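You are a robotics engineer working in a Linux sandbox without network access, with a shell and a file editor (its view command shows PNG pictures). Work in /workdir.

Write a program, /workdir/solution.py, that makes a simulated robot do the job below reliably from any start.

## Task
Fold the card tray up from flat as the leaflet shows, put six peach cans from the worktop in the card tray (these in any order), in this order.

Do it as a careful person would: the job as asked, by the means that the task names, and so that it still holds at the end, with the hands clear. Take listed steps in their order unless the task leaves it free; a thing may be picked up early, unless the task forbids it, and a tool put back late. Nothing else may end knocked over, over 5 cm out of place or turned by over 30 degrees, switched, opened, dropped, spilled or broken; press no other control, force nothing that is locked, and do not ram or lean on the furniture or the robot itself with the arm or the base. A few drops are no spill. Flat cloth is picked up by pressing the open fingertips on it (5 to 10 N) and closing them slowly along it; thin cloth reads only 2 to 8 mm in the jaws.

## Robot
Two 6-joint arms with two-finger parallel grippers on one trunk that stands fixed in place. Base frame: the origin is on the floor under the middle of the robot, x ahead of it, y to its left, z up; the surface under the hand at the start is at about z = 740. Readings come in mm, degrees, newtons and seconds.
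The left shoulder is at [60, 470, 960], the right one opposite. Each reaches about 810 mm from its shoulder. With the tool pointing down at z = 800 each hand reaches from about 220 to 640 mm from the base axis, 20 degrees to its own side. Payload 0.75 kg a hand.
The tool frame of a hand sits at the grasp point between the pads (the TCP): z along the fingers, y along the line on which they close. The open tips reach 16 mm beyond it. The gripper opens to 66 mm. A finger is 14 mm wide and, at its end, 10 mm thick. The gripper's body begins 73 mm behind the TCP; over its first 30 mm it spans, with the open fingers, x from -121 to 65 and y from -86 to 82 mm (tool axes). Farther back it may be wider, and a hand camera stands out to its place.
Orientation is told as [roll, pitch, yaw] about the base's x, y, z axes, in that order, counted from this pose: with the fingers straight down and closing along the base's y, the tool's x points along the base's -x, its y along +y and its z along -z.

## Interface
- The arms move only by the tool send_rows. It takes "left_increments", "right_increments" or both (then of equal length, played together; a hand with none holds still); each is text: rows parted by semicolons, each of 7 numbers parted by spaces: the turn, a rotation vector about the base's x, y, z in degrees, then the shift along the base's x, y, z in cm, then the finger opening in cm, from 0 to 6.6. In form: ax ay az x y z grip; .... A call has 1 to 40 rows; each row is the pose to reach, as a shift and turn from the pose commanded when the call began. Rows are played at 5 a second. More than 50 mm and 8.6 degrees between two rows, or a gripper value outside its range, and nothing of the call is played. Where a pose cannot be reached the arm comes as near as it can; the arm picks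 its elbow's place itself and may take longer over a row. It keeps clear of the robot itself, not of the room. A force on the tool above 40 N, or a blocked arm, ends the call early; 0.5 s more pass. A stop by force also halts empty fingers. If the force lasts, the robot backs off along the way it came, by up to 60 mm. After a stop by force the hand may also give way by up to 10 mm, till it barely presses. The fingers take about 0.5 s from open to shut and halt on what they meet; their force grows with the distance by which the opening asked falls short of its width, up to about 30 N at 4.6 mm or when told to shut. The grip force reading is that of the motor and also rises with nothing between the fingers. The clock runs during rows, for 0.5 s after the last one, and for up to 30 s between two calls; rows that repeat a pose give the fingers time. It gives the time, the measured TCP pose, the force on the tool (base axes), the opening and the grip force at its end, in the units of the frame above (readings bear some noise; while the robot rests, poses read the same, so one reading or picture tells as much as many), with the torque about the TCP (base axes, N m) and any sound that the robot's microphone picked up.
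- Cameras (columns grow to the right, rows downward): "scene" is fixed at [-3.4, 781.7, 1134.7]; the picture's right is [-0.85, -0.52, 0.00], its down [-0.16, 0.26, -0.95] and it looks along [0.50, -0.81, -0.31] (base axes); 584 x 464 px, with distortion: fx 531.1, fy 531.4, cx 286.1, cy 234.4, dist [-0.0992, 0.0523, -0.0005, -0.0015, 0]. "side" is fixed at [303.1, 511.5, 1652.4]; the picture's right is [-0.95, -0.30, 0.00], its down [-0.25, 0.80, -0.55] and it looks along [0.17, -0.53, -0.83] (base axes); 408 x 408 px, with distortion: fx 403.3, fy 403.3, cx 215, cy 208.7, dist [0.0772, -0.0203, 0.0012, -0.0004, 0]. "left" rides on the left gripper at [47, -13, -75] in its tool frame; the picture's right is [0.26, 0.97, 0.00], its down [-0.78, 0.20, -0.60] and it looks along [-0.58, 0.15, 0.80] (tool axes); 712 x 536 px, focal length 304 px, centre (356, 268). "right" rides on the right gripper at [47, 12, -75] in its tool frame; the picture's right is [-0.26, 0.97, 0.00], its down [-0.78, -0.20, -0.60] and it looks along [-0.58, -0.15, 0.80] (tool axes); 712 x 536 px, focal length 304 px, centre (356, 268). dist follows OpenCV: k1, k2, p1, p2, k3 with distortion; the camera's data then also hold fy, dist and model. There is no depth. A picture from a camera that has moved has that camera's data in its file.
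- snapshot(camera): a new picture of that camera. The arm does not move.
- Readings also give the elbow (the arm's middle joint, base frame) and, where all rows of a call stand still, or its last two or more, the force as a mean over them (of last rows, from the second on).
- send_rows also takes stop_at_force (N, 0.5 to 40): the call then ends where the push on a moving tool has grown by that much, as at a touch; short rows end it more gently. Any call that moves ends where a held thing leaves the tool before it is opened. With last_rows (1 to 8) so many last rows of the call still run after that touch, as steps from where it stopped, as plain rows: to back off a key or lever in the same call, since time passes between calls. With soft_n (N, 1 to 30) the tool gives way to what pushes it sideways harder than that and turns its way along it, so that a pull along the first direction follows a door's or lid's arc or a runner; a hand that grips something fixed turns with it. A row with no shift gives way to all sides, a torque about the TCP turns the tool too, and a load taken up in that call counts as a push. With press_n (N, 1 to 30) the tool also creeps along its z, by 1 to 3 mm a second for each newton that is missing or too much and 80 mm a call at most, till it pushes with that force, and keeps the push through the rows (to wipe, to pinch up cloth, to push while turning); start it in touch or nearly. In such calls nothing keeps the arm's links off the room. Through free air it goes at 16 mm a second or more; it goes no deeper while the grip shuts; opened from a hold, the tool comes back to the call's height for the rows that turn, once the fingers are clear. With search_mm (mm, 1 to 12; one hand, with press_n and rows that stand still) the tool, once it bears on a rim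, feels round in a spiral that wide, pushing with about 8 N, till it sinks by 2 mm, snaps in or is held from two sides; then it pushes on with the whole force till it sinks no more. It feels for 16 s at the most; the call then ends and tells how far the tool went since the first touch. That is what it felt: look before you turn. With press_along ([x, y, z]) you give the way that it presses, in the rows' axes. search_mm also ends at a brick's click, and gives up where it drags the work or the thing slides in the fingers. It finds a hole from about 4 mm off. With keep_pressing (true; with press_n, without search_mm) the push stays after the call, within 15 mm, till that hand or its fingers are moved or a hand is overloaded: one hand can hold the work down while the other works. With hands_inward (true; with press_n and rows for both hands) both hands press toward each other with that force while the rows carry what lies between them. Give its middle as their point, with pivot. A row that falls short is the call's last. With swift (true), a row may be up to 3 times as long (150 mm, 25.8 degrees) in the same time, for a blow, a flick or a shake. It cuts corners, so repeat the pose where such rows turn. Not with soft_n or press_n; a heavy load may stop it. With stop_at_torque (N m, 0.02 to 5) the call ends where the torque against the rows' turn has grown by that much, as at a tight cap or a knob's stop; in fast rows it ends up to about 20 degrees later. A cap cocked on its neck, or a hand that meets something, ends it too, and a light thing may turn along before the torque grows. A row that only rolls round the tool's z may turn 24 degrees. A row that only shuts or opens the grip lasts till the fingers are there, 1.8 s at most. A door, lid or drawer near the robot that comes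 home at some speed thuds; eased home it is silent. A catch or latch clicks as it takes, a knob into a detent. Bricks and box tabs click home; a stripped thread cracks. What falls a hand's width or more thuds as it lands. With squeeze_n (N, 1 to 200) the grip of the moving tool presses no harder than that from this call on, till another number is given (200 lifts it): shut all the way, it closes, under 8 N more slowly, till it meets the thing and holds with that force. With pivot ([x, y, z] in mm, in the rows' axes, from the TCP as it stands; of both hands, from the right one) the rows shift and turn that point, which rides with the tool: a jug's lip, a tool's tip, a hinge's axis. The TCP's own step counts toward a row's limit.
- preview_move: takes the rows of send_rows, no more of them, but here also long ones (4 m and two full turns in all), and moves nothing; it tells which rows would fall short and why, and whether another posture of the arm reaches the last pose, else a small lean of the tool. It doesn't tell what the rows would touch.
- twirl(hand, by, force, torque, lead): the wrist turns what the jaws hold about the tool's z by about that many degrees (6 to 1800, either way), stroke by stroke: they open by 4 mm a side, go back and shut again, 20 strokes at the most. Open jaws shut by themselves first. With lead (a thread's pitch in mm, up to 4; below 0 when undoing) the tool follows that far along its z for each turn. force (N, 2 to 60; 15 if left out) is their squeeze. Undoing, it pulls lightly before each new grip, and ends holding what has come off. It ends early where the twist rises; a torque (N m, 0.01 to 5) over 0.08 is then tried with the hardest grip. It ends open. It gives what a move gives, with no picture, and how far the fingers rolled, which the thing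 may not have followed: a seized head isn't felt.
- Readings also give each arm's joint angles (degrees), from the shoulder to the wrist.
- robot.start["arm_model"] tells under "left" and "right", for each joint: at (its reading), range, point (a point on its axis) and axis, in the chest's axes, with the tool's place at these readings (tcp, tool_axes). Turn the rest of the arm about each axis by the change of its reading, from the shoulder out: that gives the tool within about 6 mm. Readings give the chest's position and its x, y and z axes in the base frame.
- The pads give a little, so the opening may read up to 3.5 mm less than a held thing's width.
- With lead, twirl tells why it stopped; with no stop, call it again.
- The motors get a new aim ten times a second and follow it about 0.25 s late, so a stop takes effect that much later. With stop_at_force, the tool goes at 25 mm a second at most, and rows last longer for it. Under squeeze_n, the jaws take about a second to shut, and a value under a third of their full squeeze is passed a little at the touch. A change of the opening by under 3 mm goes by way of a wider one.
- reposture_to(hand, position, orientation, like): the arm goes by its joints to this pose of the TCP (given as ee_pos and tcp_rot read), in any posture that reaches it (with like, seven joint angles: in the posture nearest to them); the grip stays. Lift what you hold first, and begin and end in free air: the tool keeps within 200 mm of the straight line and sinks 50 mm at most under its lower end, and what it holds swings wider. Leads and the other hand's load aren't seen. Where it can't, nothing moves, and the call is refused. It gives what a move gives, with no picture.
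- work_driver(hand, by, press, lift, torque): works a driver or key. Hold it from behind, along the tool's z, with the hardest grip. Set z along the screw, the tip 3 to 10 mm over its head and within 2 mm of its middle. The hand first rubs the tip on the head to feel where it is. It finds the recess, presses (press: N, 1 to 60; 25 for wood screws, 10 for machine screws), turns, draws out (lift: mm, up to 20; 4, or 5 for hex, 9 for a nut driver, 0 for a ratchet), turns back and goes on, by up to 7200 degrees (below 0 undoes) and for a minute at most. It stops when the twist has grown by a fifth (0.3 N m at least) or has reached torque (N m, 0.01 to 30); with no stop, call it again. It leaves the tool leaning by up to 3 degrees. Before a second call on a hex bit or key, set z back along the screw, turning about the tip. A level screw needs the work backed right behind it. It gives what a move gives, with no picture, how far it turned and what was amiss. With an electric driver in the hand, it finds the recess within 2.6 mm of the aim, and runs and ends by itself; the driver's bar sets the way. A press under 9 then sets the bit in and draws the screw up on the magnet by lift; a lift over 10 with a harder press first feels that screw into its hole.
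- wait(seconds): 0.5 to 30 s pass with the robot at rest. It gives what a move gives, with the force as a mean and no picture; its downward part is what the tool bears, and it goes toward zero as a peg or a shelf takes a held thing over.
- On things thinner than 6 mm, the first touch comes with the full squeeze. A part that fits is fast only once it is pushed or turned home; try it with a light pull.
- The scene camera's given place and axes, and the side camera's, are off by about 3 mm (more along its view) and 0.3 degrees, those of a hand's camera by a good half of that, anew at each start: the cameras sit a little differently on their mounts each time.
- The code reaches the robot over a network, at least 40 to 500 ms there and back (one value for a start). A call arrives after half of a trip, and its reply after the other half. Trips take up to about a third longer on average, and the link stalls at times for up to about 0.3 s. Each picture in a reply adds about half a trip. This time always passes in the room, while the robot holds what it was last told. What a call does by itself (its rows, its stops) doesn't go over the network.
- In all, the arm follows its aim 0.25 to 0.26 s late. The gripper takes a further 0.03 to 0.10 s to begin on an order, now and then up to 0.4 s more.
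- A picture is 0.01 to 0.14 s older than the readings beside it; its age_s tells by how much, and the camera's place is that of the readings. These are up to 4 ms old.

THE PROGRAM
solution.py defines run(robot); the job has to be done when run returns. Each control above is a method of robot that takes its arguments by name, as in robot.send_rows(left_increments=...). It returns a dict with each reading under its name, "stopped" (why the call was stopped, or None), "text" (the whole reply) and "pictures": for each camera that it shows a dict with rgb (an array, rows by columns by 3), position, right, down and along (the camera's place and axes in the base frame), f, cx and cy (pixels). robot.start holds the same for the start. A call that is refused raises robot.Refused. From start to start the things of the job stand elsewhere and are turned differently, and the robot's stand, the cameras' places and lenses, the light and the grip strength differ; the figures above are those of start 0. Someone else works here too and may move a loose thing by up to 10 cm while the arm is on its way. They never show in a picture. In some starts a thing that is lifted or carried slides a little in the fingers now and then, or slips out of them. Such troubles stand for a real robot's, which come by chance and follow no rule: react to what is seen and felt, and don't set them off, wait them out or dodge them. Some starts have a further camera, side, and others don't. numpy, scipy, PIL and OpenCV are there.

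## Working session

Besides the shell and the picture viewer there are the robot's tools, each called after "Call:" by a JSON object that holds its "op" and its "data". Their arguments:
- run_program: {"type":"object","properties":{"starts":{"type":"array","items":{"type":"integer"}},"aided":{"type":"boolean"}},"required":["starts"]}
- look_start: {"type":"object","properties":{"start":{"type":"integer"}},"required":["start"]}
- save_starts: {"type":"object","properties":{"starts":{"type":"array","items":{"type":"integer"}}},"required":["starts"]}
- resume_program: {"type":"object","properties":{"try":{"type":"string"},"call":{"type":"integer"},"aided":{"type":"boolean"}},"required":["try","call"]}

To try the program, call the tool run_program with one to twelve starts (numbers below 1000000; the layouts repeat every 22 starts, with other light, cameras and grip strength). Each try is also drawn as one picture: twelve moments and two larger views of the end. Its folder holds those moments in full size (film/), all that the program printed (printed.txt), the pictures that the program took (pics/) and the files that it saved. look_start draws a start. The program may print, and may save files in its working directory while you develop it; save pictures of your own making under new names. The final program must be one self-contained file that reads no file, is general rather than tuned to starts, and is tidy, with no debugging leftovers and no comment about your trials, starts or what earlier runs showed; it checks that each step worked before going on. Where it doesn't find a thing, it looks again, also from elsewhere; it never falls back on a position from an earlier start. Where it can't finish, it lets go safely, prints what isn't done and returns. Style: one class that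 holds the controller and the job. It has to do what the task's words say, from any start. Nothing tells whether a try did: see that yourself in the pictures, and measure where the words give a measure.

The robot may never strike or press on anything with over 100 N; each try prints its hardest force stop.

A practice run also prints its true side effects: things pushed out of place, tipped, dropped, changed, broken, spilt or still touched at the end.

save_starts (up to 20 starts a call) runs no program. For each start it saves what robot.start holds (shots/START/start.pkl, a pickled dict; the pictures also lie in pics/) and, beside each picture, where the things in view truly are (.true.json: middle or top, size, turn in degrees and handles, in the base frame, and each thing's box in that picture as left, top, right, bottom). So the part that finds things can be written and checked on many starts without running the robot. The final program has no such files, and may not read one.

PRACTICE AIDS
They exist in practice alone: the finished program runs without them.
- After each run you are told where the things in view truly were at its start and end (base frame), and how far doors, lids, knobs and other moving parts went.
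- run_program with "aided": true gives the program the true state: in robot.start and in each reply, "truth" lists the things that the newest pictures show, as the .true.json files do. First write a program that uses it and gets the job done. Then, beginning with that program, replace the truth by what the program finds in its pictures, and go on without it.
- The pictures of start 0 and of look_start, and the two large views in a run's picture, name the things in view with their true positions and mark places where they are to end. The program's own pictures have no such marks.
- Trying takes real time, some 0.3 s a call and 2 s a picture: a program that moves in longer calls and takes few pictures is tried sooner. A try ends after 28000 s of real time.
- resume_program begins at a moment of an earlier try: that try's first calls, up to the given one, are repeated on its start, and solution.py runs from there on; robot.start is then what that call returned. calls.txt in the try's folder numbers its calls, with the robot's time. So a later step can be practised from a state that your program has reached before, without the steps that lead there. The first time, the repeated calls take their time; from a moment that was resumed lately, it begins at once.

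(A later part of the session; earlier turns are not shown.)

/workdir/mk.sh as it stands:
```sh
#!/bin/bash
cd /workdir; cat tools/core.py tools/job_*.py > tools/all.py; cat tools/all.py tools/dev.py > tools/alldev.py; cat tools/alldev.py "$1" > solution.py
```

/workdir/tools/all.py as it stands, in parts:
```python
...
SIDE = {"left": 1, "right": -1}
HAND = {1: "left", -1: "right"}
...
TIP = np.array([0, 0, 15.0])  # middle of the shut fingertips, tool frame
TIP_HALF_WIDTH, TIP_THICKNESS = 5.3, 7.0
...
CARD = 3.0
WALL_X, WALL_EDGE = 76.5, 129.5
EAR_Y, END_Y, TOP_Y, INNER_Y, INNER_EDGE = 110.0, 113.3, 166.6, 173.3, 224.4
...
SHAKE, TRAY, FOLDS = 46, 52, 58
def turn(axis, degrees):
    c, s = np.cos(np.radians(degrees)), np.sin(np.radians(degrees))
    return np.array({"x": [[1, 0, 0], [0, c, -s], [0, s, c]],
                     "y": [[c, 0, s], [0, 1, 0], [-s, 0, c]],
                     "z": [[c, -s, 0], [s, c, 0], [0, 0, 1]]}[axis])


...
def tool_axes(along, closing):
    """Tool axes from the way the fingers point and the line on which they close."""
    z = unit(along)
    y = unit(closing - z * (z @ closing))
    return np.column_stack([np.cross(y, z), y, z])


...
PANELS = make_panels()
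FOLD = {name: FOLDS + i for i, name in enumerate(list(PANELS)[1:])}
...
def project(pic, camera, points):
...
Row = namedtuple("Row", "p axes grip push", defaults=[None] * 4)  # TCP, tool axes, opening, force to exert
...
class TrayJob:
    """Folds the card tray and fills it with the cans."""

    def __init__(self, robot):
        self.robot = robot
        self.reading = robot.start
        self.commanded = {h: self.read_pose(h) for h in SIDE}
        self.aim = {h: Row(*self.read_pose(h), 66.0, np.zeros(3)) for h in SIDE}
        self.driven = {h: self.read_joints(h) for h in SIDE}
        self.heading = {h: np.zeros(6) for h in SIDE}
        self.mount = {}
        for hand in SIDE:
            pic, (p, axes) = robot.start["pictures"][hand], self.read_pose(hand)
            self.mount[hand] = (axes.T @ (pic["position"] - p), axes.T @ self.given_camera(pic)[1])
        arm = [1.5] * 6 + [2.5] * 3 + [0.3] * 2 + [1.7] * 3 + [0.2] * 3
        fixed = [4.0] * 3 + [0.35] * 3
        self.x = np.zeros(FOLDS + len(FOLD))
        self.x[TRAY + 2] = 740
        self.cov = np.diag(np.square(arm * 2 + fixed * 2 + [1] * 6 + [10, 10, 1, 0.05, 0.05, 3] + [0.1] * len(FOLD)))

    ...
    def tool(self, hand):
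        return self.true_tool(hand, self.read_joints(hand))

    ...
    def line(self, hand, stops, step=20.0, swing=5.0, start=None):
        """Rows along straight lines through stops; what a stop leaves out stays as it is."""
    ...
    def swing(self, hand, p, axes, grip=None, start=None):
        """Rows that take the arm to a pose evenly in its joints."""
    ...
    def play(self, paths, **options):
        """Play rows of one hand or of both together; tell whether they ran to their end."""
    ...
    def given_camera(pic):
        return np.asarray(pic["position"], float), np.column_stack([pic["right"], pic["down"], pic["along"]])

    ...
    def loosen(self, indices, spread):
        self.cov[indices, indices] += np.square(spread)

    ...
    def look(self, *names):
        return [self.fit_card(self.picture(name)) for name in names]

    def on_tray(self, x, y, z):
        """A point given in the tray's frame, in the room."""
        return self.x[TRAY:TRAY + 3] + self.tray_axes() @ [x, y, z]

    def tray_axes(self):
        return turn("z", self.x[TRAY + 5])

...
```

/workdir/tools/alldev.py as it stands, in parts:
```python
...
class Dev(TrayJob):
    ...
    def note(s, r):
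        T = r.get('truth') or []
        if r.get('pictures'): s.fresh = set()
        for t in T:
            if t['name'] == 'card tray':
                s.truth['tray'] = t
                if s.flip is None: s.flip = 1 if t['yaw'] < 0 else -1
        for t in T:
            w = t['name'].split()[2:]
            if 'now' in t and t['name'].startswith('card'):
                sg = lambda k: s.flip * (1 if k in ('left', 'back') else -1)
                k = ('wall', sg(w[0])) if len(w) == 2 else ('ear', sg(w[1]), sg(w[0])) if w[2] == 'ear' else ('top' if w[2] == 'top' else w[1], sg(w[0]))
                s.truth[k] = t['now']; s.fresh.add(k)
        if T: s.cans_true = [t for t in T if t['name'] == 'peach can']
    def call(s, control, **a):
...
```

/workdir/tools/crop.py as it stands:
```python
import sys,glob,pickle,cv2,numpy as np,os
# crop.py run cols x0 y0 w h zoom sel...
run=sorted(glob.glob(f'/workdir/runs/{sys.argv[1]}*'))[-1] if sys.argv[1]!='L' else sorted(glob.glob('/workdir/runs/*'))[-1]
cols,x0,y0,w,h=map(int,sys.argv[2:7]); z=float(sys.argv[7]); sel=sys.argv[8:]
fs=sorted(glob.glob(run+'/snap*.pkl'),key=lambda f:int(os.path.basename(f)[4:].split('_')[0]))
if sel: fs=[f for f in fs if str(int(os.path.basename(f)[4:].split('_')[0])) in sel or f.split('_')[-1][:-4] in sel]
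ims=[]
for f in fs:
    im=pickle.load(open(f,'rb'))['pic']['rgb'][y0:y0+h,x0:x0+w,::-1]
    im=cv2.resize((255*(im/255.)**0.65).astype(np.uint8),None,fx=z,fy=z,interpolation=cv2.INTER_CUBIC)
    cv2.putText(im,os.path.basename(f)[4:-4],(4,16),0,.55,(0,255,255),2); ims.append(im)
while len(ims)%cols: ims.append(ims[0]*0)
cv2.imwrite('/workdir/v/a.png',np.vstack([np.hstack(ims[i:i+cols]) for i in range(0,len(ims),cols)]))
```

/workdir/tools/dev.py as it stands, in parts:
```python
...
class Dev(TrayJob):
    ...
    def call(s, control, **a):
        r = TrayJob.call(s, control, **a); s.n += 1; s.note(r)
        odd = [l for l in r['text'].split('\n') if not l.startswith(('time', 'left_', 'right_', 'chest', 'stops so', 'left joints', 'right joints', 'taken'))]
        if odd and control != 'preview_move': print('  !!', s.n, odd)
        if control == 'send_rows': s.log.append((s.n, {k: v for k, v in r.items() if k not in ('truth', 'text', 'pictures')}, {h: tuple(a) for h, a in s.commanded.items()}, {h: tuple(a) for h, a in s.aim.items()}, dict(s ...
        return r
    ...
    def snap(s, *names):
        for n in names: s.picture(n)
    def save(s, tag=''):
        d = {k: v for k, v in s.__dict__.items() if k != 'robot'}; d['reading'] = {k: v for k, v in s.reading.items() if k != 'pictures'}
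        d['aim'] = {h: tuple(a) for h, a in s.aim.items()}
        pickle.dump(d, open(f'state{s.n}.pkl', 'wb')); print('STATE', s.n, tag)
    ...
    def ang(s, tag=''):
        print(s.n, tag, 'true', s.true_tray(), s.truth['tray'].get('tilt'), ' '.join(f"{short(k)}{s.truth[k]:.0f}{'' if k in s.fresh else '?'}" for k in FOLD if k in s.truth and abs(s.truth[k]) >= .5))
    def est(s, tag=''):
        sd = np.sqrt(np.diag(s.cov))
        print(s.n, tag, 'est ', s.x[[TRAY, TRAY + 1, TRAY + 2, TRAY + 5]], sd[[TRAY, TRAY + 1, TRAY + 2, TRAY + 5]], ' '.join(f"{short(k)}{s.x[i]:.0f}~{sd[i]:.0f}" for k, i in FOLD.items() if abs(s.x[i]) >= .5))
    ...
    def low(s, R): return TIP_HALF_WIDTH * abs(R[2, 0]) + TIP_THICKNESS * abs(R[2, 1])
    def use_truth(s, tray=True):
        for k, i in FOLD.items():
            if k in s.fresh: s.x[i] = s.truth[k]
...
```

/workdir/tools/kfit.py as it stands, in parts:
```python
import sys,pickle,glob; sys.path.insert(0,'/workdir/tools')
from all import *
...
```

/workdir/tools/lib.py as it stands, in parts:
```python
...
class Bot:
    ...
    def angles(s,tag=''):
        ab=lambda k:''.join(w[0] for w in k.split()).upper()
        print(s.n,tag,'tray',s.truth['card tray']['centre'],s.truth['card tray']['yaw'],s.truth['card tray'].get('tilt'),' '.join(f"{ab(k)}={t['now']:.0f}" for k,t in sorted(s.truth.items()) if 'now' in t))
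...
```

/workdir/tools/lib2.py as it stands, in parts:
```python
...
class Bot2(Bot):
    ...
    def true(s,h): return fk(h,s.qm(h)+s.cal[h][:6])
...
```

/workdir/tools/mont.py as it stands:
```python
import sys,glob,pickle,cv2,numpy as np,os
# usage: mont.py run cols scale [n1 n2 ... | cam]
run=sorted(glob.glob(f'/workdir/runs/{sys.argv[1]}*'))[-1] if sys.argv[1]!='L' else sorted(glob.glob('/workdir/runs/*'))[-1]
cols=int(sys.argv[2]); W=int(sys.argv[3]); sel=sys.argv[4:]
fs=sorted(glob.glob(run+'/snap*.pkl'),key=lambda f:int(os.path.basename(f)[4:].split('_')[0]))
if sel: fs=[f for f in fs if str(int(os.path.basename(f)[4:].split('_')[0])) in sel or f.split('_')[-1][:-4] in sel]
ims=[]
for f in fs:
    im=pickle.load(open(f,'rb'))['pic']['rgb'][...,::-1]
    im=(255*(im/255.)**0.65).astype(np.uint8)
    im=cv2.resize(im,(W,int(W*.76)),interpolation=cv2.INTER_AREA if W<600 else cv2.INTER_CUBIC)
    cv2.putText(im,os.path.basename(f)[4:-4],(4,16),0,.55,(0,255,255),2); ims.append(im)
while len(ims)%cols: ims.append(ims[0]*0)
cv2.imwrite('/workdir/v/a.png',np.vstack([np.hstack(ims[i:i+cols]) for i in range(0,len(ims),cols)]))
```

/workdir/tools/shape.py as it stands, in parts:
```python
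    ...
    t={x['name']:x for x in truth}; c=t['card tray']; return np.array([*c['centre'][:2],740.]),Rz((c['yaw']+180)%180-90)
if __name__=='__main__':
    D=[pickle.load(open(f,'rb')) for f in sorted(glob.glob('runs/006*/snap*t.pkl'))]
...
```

```bash
cd /workdir && cat > tools/lay.py <<'EOF'
import sys,json,glob,pickle; sys.path.insert(0,'/workdir/tools')
from all import *
def truth(n):
    T={}
    for f in glob.glob(f'/workdir/shots/{n}/pics/*.true.json'):
        d=json.load(open(f))
        for t in (d if isinstance(d,list) else d['things']): T[t['name'],tuple(t.get('centre',t.get('top')))]=t
    tray=[t for t in T.values() if t['name']=='card tray'][0]
    return np.array([*tray['centre'][:2],(tray['yaw']+180)%180-90]),np.array([t['centre'][:2] for t in T.values() if t['name']=='peach can'])
def rect(pic,z=740,res=3):
    X,Y=np.meshgrid(np.arange(900,120,-res),np.arange(520,-520,-res),indexing='ij'); P=np.stack([X,Y,0*X+z],-1).astype(float)
    cam=TrayJob.given_camera(pic); px=project(pic,cam,P).astype(np.float32)
    return cv2.remap(pic['rgb'],px[...,0],px[...,1],cv2.INTER_LINEAR)
if __name__=='__main__':
    ims=[]
    for n in range(22):
        st=pickle.load(open(f'/workdir/shots/{n}/start.pkl','rb')); tr,cans=truth(n)
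        im=(255*(rect(st['pictures']['side'])[...,::-1]/255.)**.6).astype(np.uint8).copy()
        uv=lambda p:(int((520-p[1])/3),int((900-p[0])/3))
        R=turn('z',tr[2])[:2,:2]
        for pn in PANELS.values(): cv2.polylines(im,[np.array([uv(tr[:2]+R@p) for p in pn[3]])],True,(255,255,0))
        for c in cans: cv2.circle(im,uv(c),9,(0,255,0),1)
        cv2.putText(im,str(n),(4,18),0,.7,(0,255,255),2); ims.append(im)
        print(n,tr,' '.join('(%d,%d)'%tuple(R.T@(c-tr[:2])) for c in cans[np.argsort(cans[:,1])]))
    ims+=[ims[0]*0]*2
    cv2.imwrite('/workdir/v/a.png',np.vstack([np.hstack(ims[i:i+4]) for i in range(0,24,4)]))
EOF
python3 tools/lay.py
```

```text
0 [486. -35.  -8.] (-76,-328) (-8,-293) (134,-254) (13,338) (-74,354) (-160,344)
1 [392. -11. -29.] (81,-330) (258,-182) (136,-242) (-195,219) (-133,278) (-48,358)
2 [374. -47.  13.] (-29,-265) (123,-298) (-115,-240) (6,302) (111,331) (232,343)
3 [488.  52.  -8.] (-64,-408) (23,-375) (131,-356) (-62,246) (25,265) (-159,260)
4 [513. -46.   7.] (-151,-336) (0,-277) (-108,-260) (35,310) (169,303) (-41,335)
5 [395. -16.  17.] (-185,-283) (116,-324) (-86,-258) (21,311) (190,276) (120,330)
6 [428. -63.  13.] (79,-343) (-34,-279) (-108,-223) (101,282) (8,304) (245,260)
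7 [496.  26.  -1.] (-116,-380) (-34,-342) (59,-320) (140,245) (-141,247) (-42,287)
8 [440. -47.   3.] (-3,-310) (168,-301) (-87,-274) (237,265) (35,292) (-44,311)
9 [405. -49.  10.] (-152,-274) (117,-299) (-50,-264) (206,260) (67,324) (-17,357)
10 [394. -21.  -5.] (-107,-373) (112,-339) (-62,-285) (51,258) (-50,258) (-151,273)
11 [497. -76.  30.] (-63,-310) (-169,-212) (-224,-133) (279,149) (113,300) (41,355)
12 [477.  -9.  17.] (-150,-302) (82,-332) (-52,-285) (111,258) (30,301) (291,249)
13 [440. -53. -18.] (60,-288) (154,-255) (-42,-302) (31,317) (-136,323) (-226,337)
14 [407.  50.  -4.] (-60,-398) (24,-355) (118,-337) (188,196) (-119,217) (-23,275)
15 [426. -37.   8.] (-162,-325) (-71,-315) (71,-310) (-69,313) (19,308) (194,283)
16 [438.  41. -42.] (126,-396) (258,-255) (164,-325) (-269,63) (-221,146) (-333,122)
17 [414.  36. -31.] (253,-274) (175,-309) (73,-326) (76,266) (-221,168) (-148,229)
18 [458. -38.  12.] (38,-341) (-142,-295) (-63,-307) (221,225) (65,264) (-8,353)
19 [495.  -4.   1.] (-86,-309) (96,-302) (5,-277) (-68,266) (179,321) (-54,359)
20 [501.  -2.   1.] (89,-364) (-48,-355) (-129,-343) (165,247) (-122,264) (-40,265)
21 [454.  61.  -2.] (92,-371) (-26,-358) (-125,-345) (111,233) (-57,258) (-154,258)
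```

View /workdir/v/a.png

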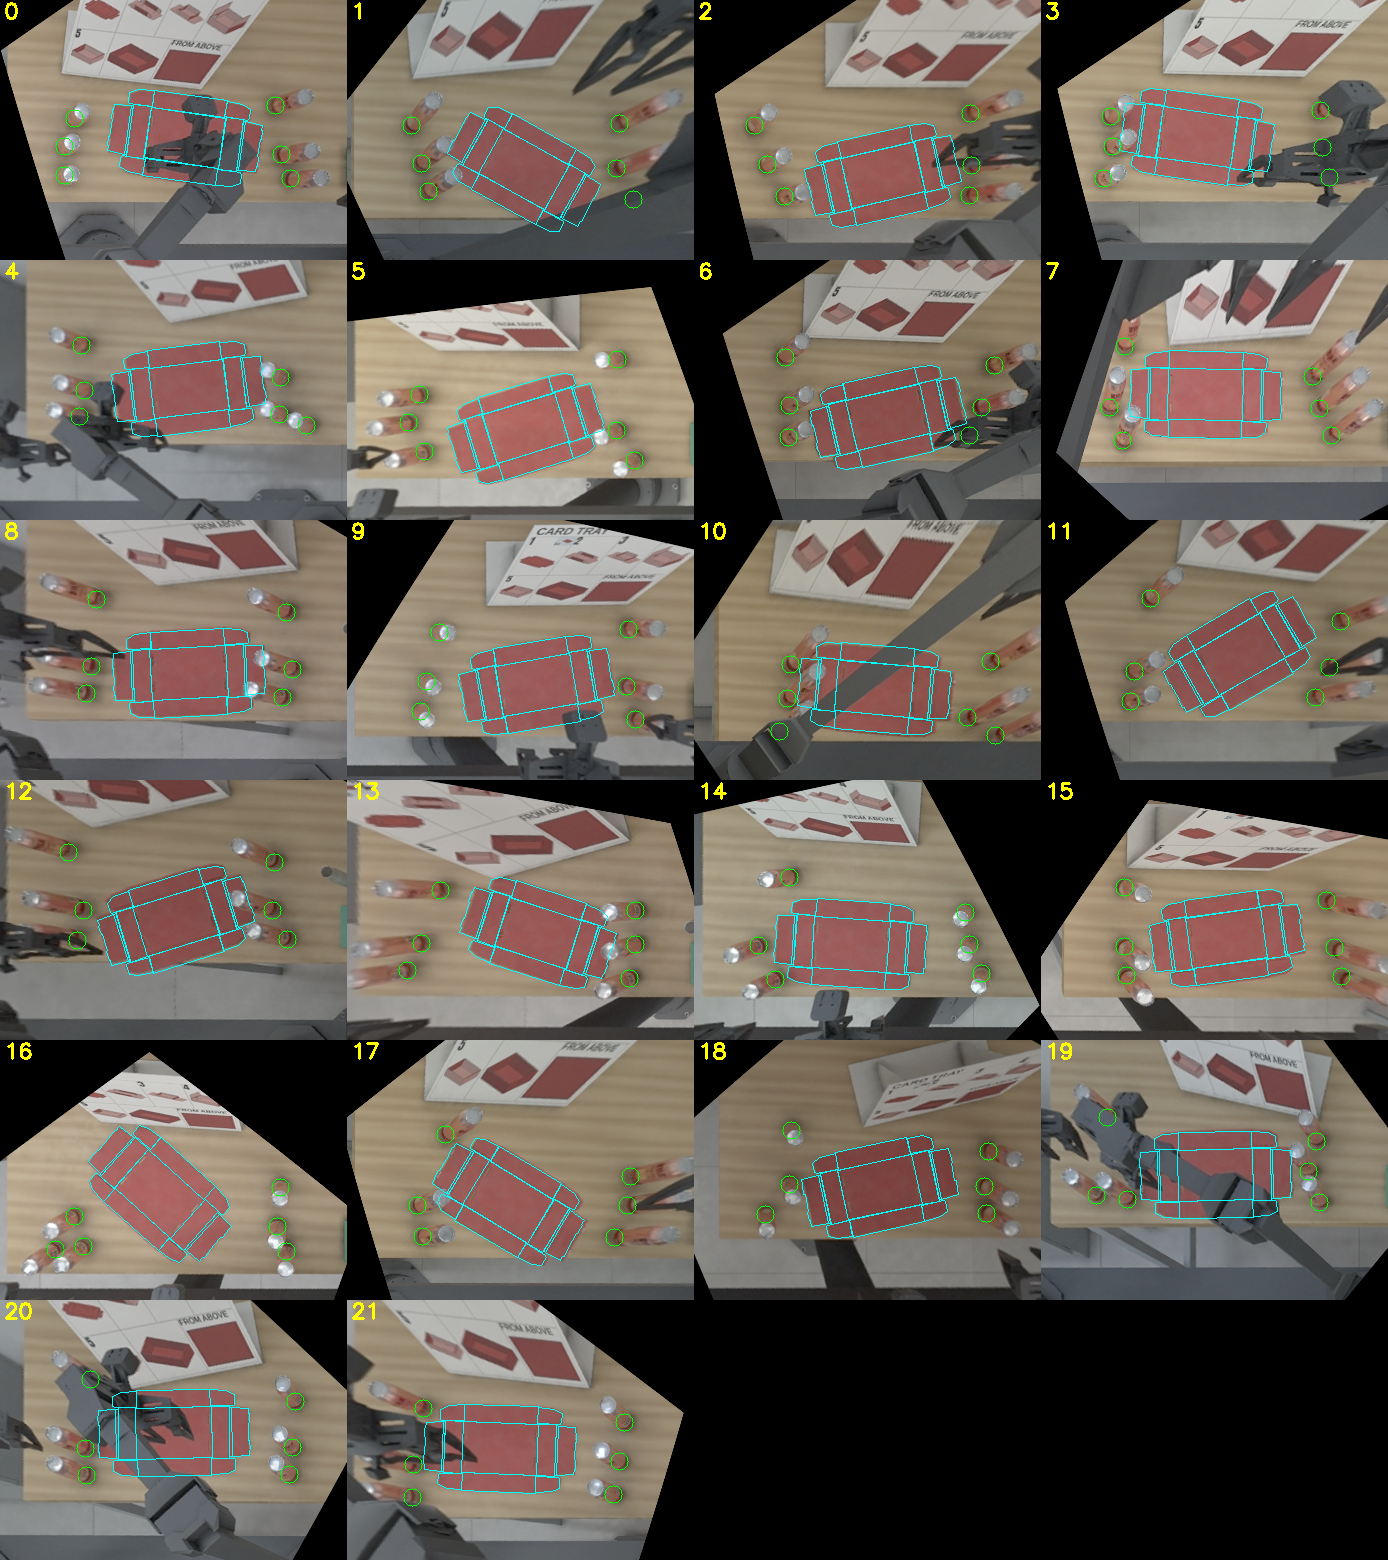

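```bash
cd /workdir
cat > tools/job_fold.py <<'EOF'

    # ------------------------------------------------------------------ working on the tray

    @staticmethod
    def stance(hand, lean=0.0, tilt=0.0, across=True):
        """Tool axes in the tray's frame: the wrist leans to the hand's own end, then tilts to the back."""
        s = SIDE[hand]
        upright = tool_axes([0, 0, -1], np.array([s, 0, 0] if across else [0, 1, 0]))
        return turn("y", tilt) @ turn("x", -s * lean) @ upright

    def spot(self, tip, axes, grip, finger=(0, 0, 0), push=(0, 0, 0), gap=None):
        """The row that brings a fingertip to tip, all in the tray's frame.

        finger points to the finger that is meant (else: the middle); the height is that of its lowest corner.
        """
        offset = np.sign(np.round(axes[:, 1] @ finger, 6)) * (grip if gap is None else gap) / 2
        corner = TIP_HALF_WIDTH * abs(axes[2, 0]) + TIP_THICKNESS * abs(axes[2, 1])
        p = np.asarray(tip, float) + [0, 0, corner] - axes @ (TIP + [0, offset, 0])
        return Row(self.on_tray(*p), self.tray_axes() @ axes, grip, self.tray_axes() @ push)

    def tip(self, hand, finger=(0, 0, 0)):
        """Where a fingertip is now, in the tray's frame."""
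        p, axes = self.tool(hand)
        offset = np.sign(np.round(axes[:, 1] @ self.tray_axes() @ finger, 6)) * self.reading[hand + "_grip_width"] / 2
        return self.tray_axes().T @ (p + axes @ (TIP + [0, offset, 0]) - self.x[TRAY:TRAY + 3])

    @staticmethod
    def raised(row, height):
        """The same row with the TCP at least that high above the floor, and no force."""
        return row._replace(p=np.array([*row.p[:2], max(row.p[2], height)]), push=np.zeros(3))

    def go(self, goals, clear=85.0):
        """Take hands to their goals: straight up, over at a clear height, straight down."""
        paths = {}
        for hand, goal in goals.items():
            up, over = (self.raised(row, self.x[TRAY + 2] + clear) for row in (self.aim[hand], goal))
            paths[hand] = (self.line(hand, [up]), self.swing(hand, *over[:3], start=up), self.line(hand, [goal], start=over))
        counts = [max(len(parts[i]) for parts in paths.values()) for i in range(3)]
        return self.play({h: sum((part + part[-1:] * (n - len(part)) for part, n in zip(parts, counts)), [])
                          for h, parts in paths.items()})

    def follow(self, paths, step=8.0, swing=3.0, hold=0, **options):
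        rows = {h: self.line(h, stops, step, swing) for h, stops in paths.items()}
        return self.play({h: r + r[-1:] * hold for h, r in rows.items()}, **options)

    def expect(self, folds=(), shift=3.0, spin=1.5):
        """After handling, the tray may have moved a little and these creases stand at about these angles."""
        self.loosen(TRAY + np.array([0, 1, 5]), [shift, shift, spin])
        for name, (angle, spread) in dict(folds).items():
            i = FOLD[name]
            self.x[i], self.cov[i], self.cov[:, i] = angle, 0, 0
            self.loosen([i], spread)

    def pressing(self, place, axes, grip, force, finger=(0, 0, 0)):
        """Stops that set fingertips down on the card and press."""
        return [self.spot((*place, CARD + dz), axes, grip, finger, (0, 0, -f)) for dz, f in ((4, 0), (-0.5, 4), (-0.5, force))]

    def crack_wall(self, k):
        """Pinch a long wall between its edge and the base with both hands and bend it up a little."""
        inward = (-k, 0, 0)
        axes = lambda h, angle: self.stance(h, 22, -k * angle)
        place = {h: (k * 67.5, s * 85) for h, s in SIDE.items()}
        self.go({h: self.spot((*place[h], 35), axes(h, -2.3), 66, inward) for h in SIDE})
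        self.locate("left", "right")
        self.follow({h: self.pressing(place[h], axes(h, -2.3), 66, 13, inward) for h in SIDE}, 5)
        pinch = lambda h, angle, gap: self.spot((*place[h], CARD - 0.5), axes(h, angle), 0, inward, (0, 0, -13), gap)
        self.follow({h: [pinch(h, -2.3, 62)] for h in SIDE}, hold=5, squeeze_n=7)
        self.note_state('pinched')
        self.follow({h: [pinch(h, a, 61 - a / 12) for a in (8, 16, 25)] for h in SIDE}, swing=2, hold=3)
        self.note_state('bent')
        self.follow({h: [pinch(h, a, 61 - a / 12) for a in (16, 8)] for h in SIDE}, swing=3)
        self.follow({h: [self.spot((*place[h], 12), axes(h, 4), 66, inward)] for h in SIDE}, squeeze_n=200)
        self.expect({("wall", k): (10, 6)})

    def raise_wall(self, k, hand):
        """Push a long wall over with one hand while the other holds the base down."""
        s, other, outward = SIDE[hand], HAND[-SIDE[hand]], (k, 0, 0)
        axes, holding, y = self.stance(hand, 27, k * 6), self.stance(other, 22), s * 45
        place = (-k * 20, y - s * 28)
        self.go({hand: self.spot((k * 135, y, 45), axes, 66, outward), other: self.spot((*place, 45), holding, 66)})
        self.locate(hand, other)
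        self.follow({other: self.pressing(place, holding, 40, 15), hand: [self.spot((k * 135, y, 0), axes, 66, outward)]})

        def on_arc(angle, grip, load=1.0):
            c, n = np.cos(np.radians(angle)), np.sin(np.radians(angle))
            radial, normal = np.array([k * c, 0, n]), np.array([-k * n, 0, c])
            tip = [k * WALL_X, y, 1.5] - 1.5 * normal + (53 * radial - [0, 0, 9] if angle < 90 else 44 * radial)
            force = -5 * radial * (angle < 80) + np.interp(angle, [10, 30, 90, 130], [0, 6, 7, 9]) * normal
            return self.spot(tip, axes, grip, outward, load * force)

        start = max(self.x[FOLD["wall", k]], 8)
        self.follow({hand: [on_arc(a, 66) for a in np.linspace(start, 85, 12)]})
        self.note_state('85')
        self.follow({hand: [on_arc(85, 66, 0), on_arc(85, 66, 0)._replace(p=on_arc(85, 66, 0).p + self.tray_axes() @ [k * 40, 0, 0]),
                            on_arc(85, 66, 0)._replace(p=on_arc(85, 66, 0).p + self.tray_axes() @ [k * 40, 0, 30])]}, 15)
        axes = self.stance(hand, 27)
        self.follow({hand: [self.spot((k * 135, y, 70), axes, 0), self.spot((k * 135, y, 28), axes, 0)]}, 15)

        def shut_on_arc(angle, load=1.0):
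            c, n = np.cos(np.radians(angle)), np.sin(np.radians(angle))
            radial, normal = np.array([k * c, 0, n]), np.array([-k * n, 0, c])
            tip = [k * (WALL_X + TIP_THICKNESS), y, 1.5] - 1.5 * normal + 44 * radial
            return self.spot(tip, axes, 0, push=load * np.interp(angle, [50, 90, 130], [0, 7, 8]) * normal)

        self.follow({hand: [shut_on_arc(a) for a in np.linspace(60, 133, 10)]})
        self.note_state('133')
        self.call("wait", seconds=30)
        self.note_state('held')
        self.follow({hand: [shut_on_arc(a, 0) for a in np.linspace(125, 60, 5)]}, 12)
        self.expect({("wall", k): (76, 8)})

    def turn_ears(self, s):
        """Turn in the two ears of one end while the other hand holds the base down."""
        hand, other = HAND[s], HAND[-s]
        holding, place = self.stance(other, 15), (0, -s * 30)
        axes = self.stance(hand, 5)
        self.go({hand: self.spot((0, s * 120, 110), axes, 66), other: self.spot((*place, 75), holding, 66)})
        self.locate(hand, other)
        self.follow({other: self.pressing(place, holding, 50, 14)}, 12)
        for k in (1, -1):
            wall = np.radians(self.x[FOLD["wall", k]])
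            radial, inward = np.array([k * np.cos(wall), 0, np.sin(wall)]), np.array([-k * np.sin(wall), 0, np.cos(wall)])

            def on_arc(angle, load=1.0):
                c, n = np.cos(np.radians(angle)), np.sin(np.radians(angle))
                along, normal = c * np.array([0, s, 0]) + n * inward, c * inward - n * np.array([0, s, 0])
                tip = [k * WALL_X, s * EAR_Y, 1.5] + 32 * radial + 45 * along - 12 * normal
                return self.spot(tip, axes, 0, push=load * np.interp(angle, [0, 40, 150], [0, 1.5, 2.5]) * normal)

            self.go({hand: on_arc(-20)})
            self.follow({hand: [on_arc(a) for a in np.linspace(0, 155, 12)]}, 12)
            self.note_state('ear')
            self.call("wait", seconds=5)
            self.follow({hand: [on_arc(a, 0) for a in np.linspace(140, 65, 5)]}, 15)
            self.expect({("ear", k, s): (85, 10)}, 1, 0.5)
            self.note_state('let go')
EOF
python3 - <<'EOF'
s=open('/workdir/tools/dev.py').read()
s=s.replace("    def use_truth","""    def note_state(s, tag):
        s.snap('side')
        print(s.n, tag, *[f"{h[0]}{s.tip(h)} lag{s.tray_axes().T @ (s.aim[h].p - s.tool(h)[0])} Fz{s.reading[h + '_wrist_force'][2]:.0f} g{s.reading[h + '_grip_width']}" for h in SIDE]); s.ang('     ')
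    def locate(s, *names):
        r = s.look('side', *names); s.est(str([sum(v[0] for v in f.values()) for f in r])); s.ang()
    def use_truth""")
open('/workdir/tools/dev.py','w').write(s)
EOF
cat > exp/e17.py <<'EOF'
def run(robot):
    b=Dev(robot,'/workdir/runs/010_start9/state14.pkl')
    b.crack_wall(1); b.crack_wall(-1); b.save()
    b.raise_wall(1,'left'); b.raise_wall(-1,'right'); b.save()
    b.turn_ears(1); b.turn_ears(-1); b.save()
EOF
./mk.sh exp/e17.py
```

```text
(no output)
```

Call:
{"op": "resume_program", "data": {"try": "010_start9", "call": 14, "aided": true}}

```text
start 9: the program ran to its end; ended at 225 s after 84 calls; force stops 1, the hardest at 40 N; side effects: can tray is still touched; picture: runs/022_start9/film.png
truly, at the start (base frame, mm): card tray middle [405.0, -49.0, 741.0], turned -80.0 degrees; peach can middle [563.0, 243.0, 785.0], turned -9.0 degrees; card tray inside top [409.0, -48.0, 743.0], turned -80.0 degrees; peach can middle [401.0, -318.0, 785.0], turned -46.0 degrees; peach can middle [326.0, 300.0, 785.0], turned -140.0 degrees; peach can middle [573.0, -323.0, 785.0], turned -133.0 degrees; peach can middle [415.0, 282.0, 785.0], turned -85.0 degrees; peach can middle [303.0, -346.0, 785.0], turned -117.0 degrees; card tray right front ear middle [330.0, -209.0, 741.0], turned to 0.0 degrees (shut 90.0, open 0.0); card tray right outer wall middle [430.0, -187.0, 741.0], turned to 0.0 degrees (shut 90.0, open 0.0); card tray right wall top middle [435.0, -216.0, 741.0], turned to 0.0 degrees (shut 90.0, open 0.0); card tray right inner wall middle [440.0, -245.0, 741.0], turned to 0.0 degrees (shut 90.0, open 0.0); card tray front wall middle [304.0, -67.0, 741.0], turned to 0.0 degrees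 (shut 90.0, open 0.0); card tray right back ear middle [531.0, -173.0, 741.0], turned to 0.0 degrees (shut 90.0, open 0.0); card tray left wall top middle [375.0, 118.0, 741.0], turned to 0.0 degrees (shut 90.0, open 0.0); card tray left inner wall middle [370.0, 147.0, 741.0], turned to 0.0 degrees (shut 90.0, open 0.0)
truly, at the end (base frame, mm): card tray middle [415.0, -45.0, 741.0], turned -80.0 degrees; peach can middle [563.0, 243.0, 785.0], turned -9.0 degrees; card tray inside top [419.0, -44.0, 743.0], turned -80.0 degrees; peach can middle [401.0, -318.0, 785.0], turned -46.0 degrees; peach can middle [326.0, 300.0, 785.0], turned -140.0 degrees; peach can middle [573.0, -323.0, 785.0], turned -133.0 degrees; peach can middle [415.0, 282.0, 785.0], turned -85.0 degrees; peach can middle [303.0, -346.0, 785.0], turned -117.0 degrees; card tray right front ear middle [340.0, -205.0, 745.0], turned to 0.1 degrees (shut 90.0, open 0.0); card tray front wall middle [313.0, -63.0, 745.0], turned to 8.6 degrees (shut 90.0, open 0.0); card tray left outer wall middle [390.0, 93.0, 742.0], turned to 0.0 degrees (shut 90.0, open 0.0); card tray right outer wall middle [439.0, -183.0, 742.0], turned to 0.0 degrees (shut 90.0, open 0.0); card tray right wall top middle [445.0, -212.0, 742.0], turned to -0.0 degrees (shut 90.0, open 0.0); card tray back wall middle [516.0, -27.0, 743.0], turned to 2.8 degrees (shut 90.0, open 0.0); card tray right inner wall middle [450.0, -241.0, 742.0], turned to -0.0 degrees (shut 90.0, open 0.0); card tray left wall top middle [385.0, 122.0, 742.0], turned to -0.0 degrees (shut 90.0, open 0.0)
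truly, parts that move: card tray right front ear turns from 90 (shut) to 0 (open) degrees: 0 at the start, 0 to 0.3 on the way, 0.1 at the end; card tray right outer wall turns from 90 (shut) to 0 (open) degrees: 0 at the start, 0 to 0.4 on the way, 0 at the end; card tray right wall top turns from 90 (shut) to 0 (open) degrees: 0 at the start, 0 to 0 on the way, -0 at the end; card tray right inner wall turns from 90 (shut) to 0 (open) degrees: 0 at the start, 0 to 0 on the way, -0 at the end; card tray front wall turns from 90 (shut) to 0 (open) degrees: 0 at the start, 0 to 8.6 on the way, 8.6 at the end; card tray right back ear turns from 90 (shut) to 0 (open) degrees: 0 at the start, 0 to 0.1 on the way, 0.1 at the end; card tray left wall top turns from 90 (shut) to 0 (open) degrees: 0 at the start, 0 to 0 on the way, -0 at the end; card tray left inner wall turns from 90 (shut) to 0 (open) degrees: 0 at the start, 0 to 0 on the way, 0 at the end
ag[10.  -0.1 -1. ] Fz15 g39.1
43       true [412. -49. 741.  10.] 0 W+3 W-8
47 133 l[58.  53.5 39.1] lag[-3.3 -8.3 -2. ] Fz-1 g0.0 r[-30.8  17.1   5.1] lag[10.6 -0.2 -0.7] Fz16 g39.7
47       true [411. -49. 741.  10.] 0 W+3 W-8
49 held l[54.5 53.5 39.2] lag[ 0.2 -8.3 -2.2] Fz-5 g0.0 r[-32.5  17.1   5.3] lag[12.2 -0.2 -0.9] Fz16 g39.0
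49       true [410. -49. 741.  10.] 0 W+3 W-8
54 [108, 113, 64] est  [407.5 -52.2 739.6   9.6] [1.9 1.9 0.9 0.2] W+85~1 W-8~0
54  true [410. -51. 741.  10.] 0 W+3 W-8
57 85 l[26.  -9.9  5.8] lag[-6.1 -7.  -1.3] Fz13 g38.9 r[-55.  -43.4  54.7] lag[ 5.2 -1.5 -3. ] Fz-4 g65.7
57       true [420. -43. 741.  10.] 0 W+3 W-9
61 133 l[25.3 -9.7  4.9] lag[-5.2 -7.1 -0.5] Fz17 g39.6 r[-50.7 -49.3  41.8] lag[-3.6  4.4 -4.7] Fz1 g0.2
61       true [420. -42. 741.  10.] 0 W+3 W-9
63 held l[24.8 -9.3  5.1] lag[-4.7 -7.4 -0.7] Fz17 g40.1 r[-47.5 -49.   40.5] lag[-6.9  4.  -3.3] Fz1 g0.2
63       true [420. -42. 741.  10.] 0 W+3 W-9
STATE 64 
68 [84, 59, 67] est  [410.6 -43.9 739.6  10. ] [1.9 1.8 0.9 0.2] W+85~0 W-43~2
68  true [413. -42. 741.  10.] 0 W+3 W-9
72 ear l[48.3 73.3 51.7] lag[  1.7   0.9 -15.1] Fz5 g0.0 r[ -3.8 -33.6   4.5] lag[ 3.6  3.7 -0.6] Fz16 g49.1
72       true [415. -46. 741.  10.] 0 W+3 W-9
75 let go l[ 38.  136.4  45.3] lag[ 5.9  3.4 -8.2] Fz-3 g0.0 r[ -4.4 -35.2   4.4] lag[ 4.2  5.2 -0.5] Fz14 g49.9
75       true [416. -47. 741.  10.] 0 W+3 W-9
78 ear l[-89.1  70.7  54.9] lag[ 9.5  3.5 -9.2] Fz1 g0.0 r[ -4.4 -35.    4.6] lag[ 4.3  4.9 -0.7] Fz13 g49.9
78       true [416. -47. 741.  10.] 0 W+3 W-9
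81 let go l[-80.5 136.2  60.6] lag[  4.9   3.5 -10.6] Fz-1 g0.0 r[ -4.5 -35.    4.6] lag[ 4.4  4.9 -0.7] Fz12 g49.9
81       true [416. -47. 741.  10.] 0 W+3 W-9
85 [96, 32, 65] est  [411.4 -47.6 739.6   9.9] [1.8 1.8 0.9 0.2] W+85~0 W-42~1 E++100~3 E-+81~3
85  true [414. -48. 741.  10.] 0 W+3 W-9
89 ear l[-8.5 32.8  4.3] lag[ 8.3 -2.6 -0.5] Fz14 g49.4 r[ 52.2 -79.5  49.8] lag[ -2.3   5.3 -13.2] Fz3 g0.0
89       true [415. -46. 741.  10.] 0 W+3 W-9
92 let go l[-8.2 33.6  4.2] lag[ 8.1 -3.4 -0.4] Fz13 g49.4 r[  43.5 -136.3   47.7] lag[  0.5  -3.4 -10.5] Fz0 g0.0
92       true [415. -45. 741.  10.] 0 W+3 W-9
95 ear l[-8.2 33.7  4.2] lag[ 8.1 -3.5 -0.4] Fz15 g49.4 r[-81.7 -71.9  53.1] lag[ 1.8 -2.3 -7.5] Fz2 g0.0
95       true [415. -45. 741.  10.] 0 W+3 W-9
98 let go l[-8.3 33.8  4.2] lag[ 8.2 -3.6 -0.4] Fz14 g49.4 r[ -74.7 -135.9   62.4] lag[ -1.1  -3.7 -12.4] Fz-3 g0.0
98       true [415. -45. 741.  10.] 0 W+3 W-9
STATE 98
```

```bash
cd /workdir && head -32 runs/022_start9/printed.txt | cut -c1-260; python3 tools/mont.py L 3 500 17 18 27 28 37 38
```

```text
18 [215, 140, 148] est  [402.9 -50.5 739.5  10.1] [1.9 1.9 0.9 0.2] 
18  true [405. -49. 741.  10.] 0 
21 pinched l[99.5 86.7  3.5] lag[-1.1 -1.7  0.1] Fz16 g62.3 r[100.3 -87.1   3.4] lag[-1.7  2.1  0.1] Fz19 g63.3
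21       true [407. -49. 741.  10.] 0 
23 bent l[83.9 86.9  9.8] lag[10.  -1.7  9.7] Fz14 g18.2 r[ 85.2 -86.8   9.9] lag[8.6 1.7 9.7] Fz15 g19.7
23       true [416. -47. 741.  11.] 0 W+3
29 [263, 153, 169] est  [409.5 -47.9 739.6  10. ] [1.9 1.9 0.9 0.2] W+3~0
29  true [412. -47. 741.  10.] 0 W+3?
32 pinched l[-101.6   85.8    3.7] lag[ 3.1 -0.7 -0.2] Fz16 g62.1 r[-100.7  -86.1    4.1] lag[ 2.1  1.1 -0.6] Fz18 g59.9
32       true [411. -46. 741.  10.] 0 W+3?
34 bent l[-91.5  87.   15.6] lag[-2.6 -1.9  4. ] Fz10 g40.4 r[-92.9 -87.2  16.4] lag[-1.3  2.2  3.3] Fz9 g41.5
34       true [406. -47. 741.  10.] 0 W+3? W-8
  !! 35 ['stopped in row 6 (left hand): the force on the tool passed its limit at 40 N (the readings are from after the stop); the commanded pose is now the measured one']
STATE 36 
  !! 37 ['stopped in row 10 (right hand): the arm was blocked (hand on the other arm); the commanded pose is now the measured one']
40 [220, 132, 123] est  [413.6 -49.5 739.5   9.2] [1.9 1.9 0.9 0.2] W+3~0 W-8~0
40  true [416. -49. 741.   9.] 0 W+3 W-8? O+0
43 85 l[50.5 52.2 41.4] lag[-0.7 -6.9 10.2] Fz-10 g66.2 r[-30.2  17.    5.4] lag[10.  -0.1 -1. ] Fz15 g39.1
43       true [412. -49. 741.  10.] 0 W+3 W-8
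47 133 l[58.  53.5 39.1] lag[-3.3 -8.3 -2. ] Fz-1 g0.0 r[-30.8  17.1   5.1] lag[10.6 -0.2 -0.7] Fz16 g39.7
47       true [411. -49. 741.  10.] 0 W+3 W-8
49 held l[54.5 53.5 39.2] lag[ 0.2 -8.3 -2.2] Fz-5 g0.0 r[-32.5  17.1   5.3] lag[12.2 -0.2 -0.9] Fz16 g39.0
49       true [410. -49. 741.  10.] 0 W+3 W-8
54 [108, 113, 64] est  [407.5 -52.2 739.6   9.6] [1.9 1.9 0.9 0.2] W+85~1 W-8~0
54  true [410. -51. 741.  10.] 0 W+3 W-8
57 85 l[26.  -9.9  5.8] lag[-6.1 -7.  -1.3] Fz13 g38.9 r[-55.  -43.4  54.7] lag[ 5.2 -1.5 -3. ] Fz-4 g65.7
57       true [420. -43. 741.  10.] 0 W+3 W-9
61 133 l[25.3 -9.7  4.9] lag[-5.2 -7.1 -0.5] Fz17 g39.6 r[-50.7 -49.3  41.8] lag[-3.6  4.4 -4.7] Fz1 g0.2
61       true [420. -42. 741.  10.] 0 W+3 W-9
63 held l[24.8 -9.3  5.1] lag[-4.7 -7.4 -0.7] Fz17 g40.1 r[-47.5 -49.   40.5] lag[-6.9  4.  -3.3] Fz1 g0.2
63       true [420. -42. 741.  10.] 0 W+3 W-9
STATE 64 
```

View /workdir/v/a.png

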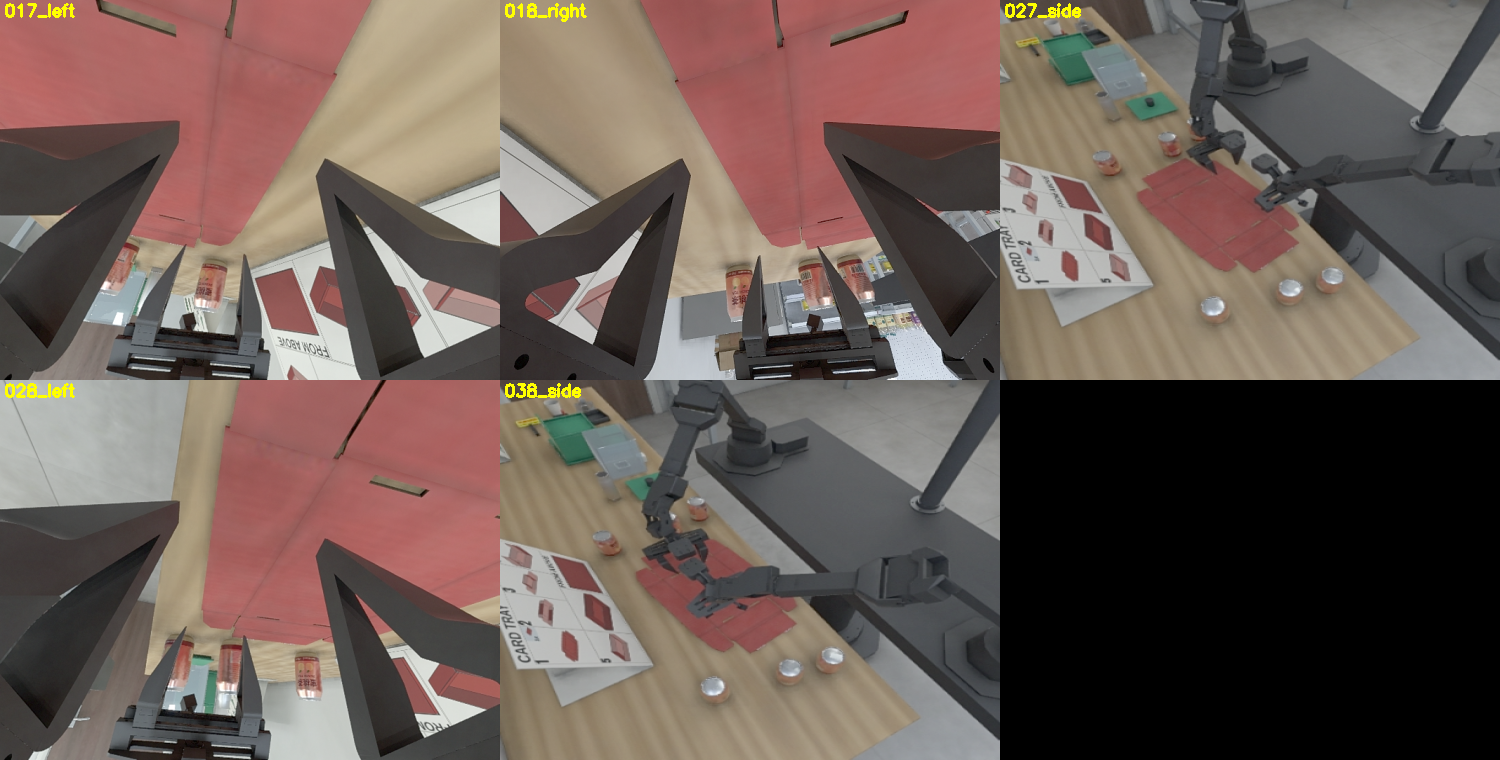

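```bash
cd /workdir && python3 tools/crop.py 018 4 370 150 160 130 2.4 20 22 24 26
```

```text
(no output)
```

View /workdir/v/a.png

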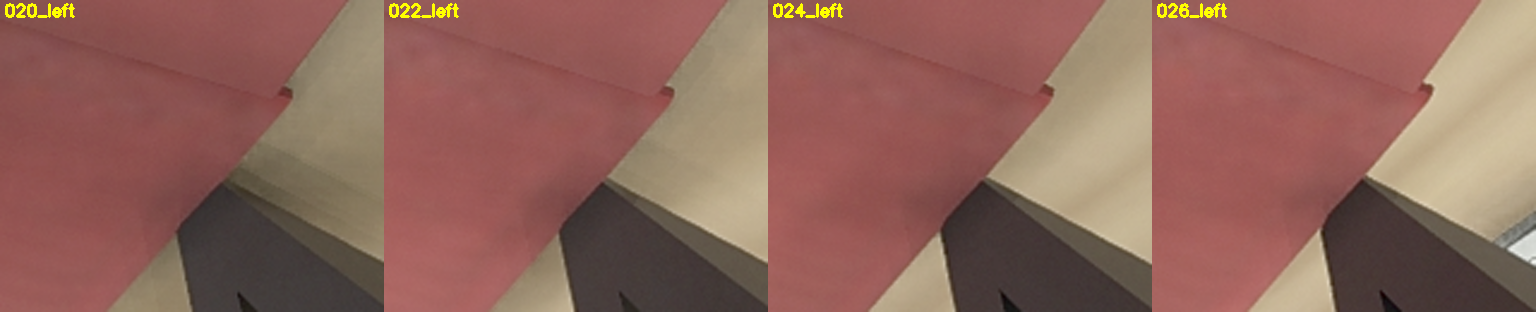

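```bash
cd /workdir
cat > exp/e18.py <<'EOF'
def run(robot):
    b=Dev(robot,'/workdir/runs/010_start9/state14.pkl'); self=b
    for k,sq,lean,tilt,y,nx in ((1,7,22,2.3,85,67.5),(1,4.5,22,2.3,85,67.5),(1,7,22,3.1,85,67.5),(1,4.5,22,3.1,85,67.5),(1,5.5,15,2.7,103,67.5),(1,5.5,32,2.7,85,67.5),(1,3,22,2.7,85,67.5),(1,7,22,2.3,85,67.5)):
        inward=(-k,0,0); axes=lambda h,angle: self.stance(h,lean,-k*angle); place={h:(k*nx,s*y) for h,s in SIDE.items()}
        self.go({h:self.spot((*place[h],35),axes(h,-tilt),66,inward) for h in SIDE},clear=50)
        self.look('left','right'); b.ang('before')
        self.follow({h:self.pressing(place[h],axes(h,-tilt),66,13,inward) for h in SIDE},5)
        pinch=lambda h,angle,gap: self.spot((*place[h],CARD-.5),axes(h,angle),52,inward,(0,0,-13),gap)
        self.follow({h:[pinch(h,-tilt,62)] for h in SIDE},hold=5,squeeze_n=sq)
        low=b.low(axes('left',-tilt)); G=lambda:[b.reading[h+'_grip_width'] for h in SIDE]
        print('CONFIG',sq,lean,tilt,'far z',[round(b.tip(h,(k,0,0))[2]-low,1) for h in SIDE],'near z',[round(b.tip(h,inward)[2]-low,1) for h in SIDE],G(),[b.reading[h+'_grip_force'] for h in SIDE]); o=[]
        for a in (6,12,16,20,24,28,32,36):
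            self.follow({h:[pinch(h,a,61-a/12)] for h in SIDE},swing=3); o.append(f"{a}:{G()[0]:.1f}/{G()[1]:.1f}")
            if max(G())<53.5: break
        print('   ',*o)
        self.follow({h:[self.aim[h]._replace(grip=66,push=np.zeros(3)),self.raised(self.aim[h]._replace(grip=66),800)] for h in SIDE},squeeze_n=200)
        b.snap('side'); b.ang('   rest')
        A=lambda h:self.stance(h,22)
        self.go({h:self.spot((k*100,s*85,45),A(h),30) for h,s in SIDE.items()},clear=50)
        self.follow({h:self.pressing((k*100,s*85),A(h),30,12) for h,s in SIDE.items()},hold=10)
        self.expect({('wall',k):(3,4)})
EOF
./mk.sh exp/e18.py
```

```text
(no output)
```

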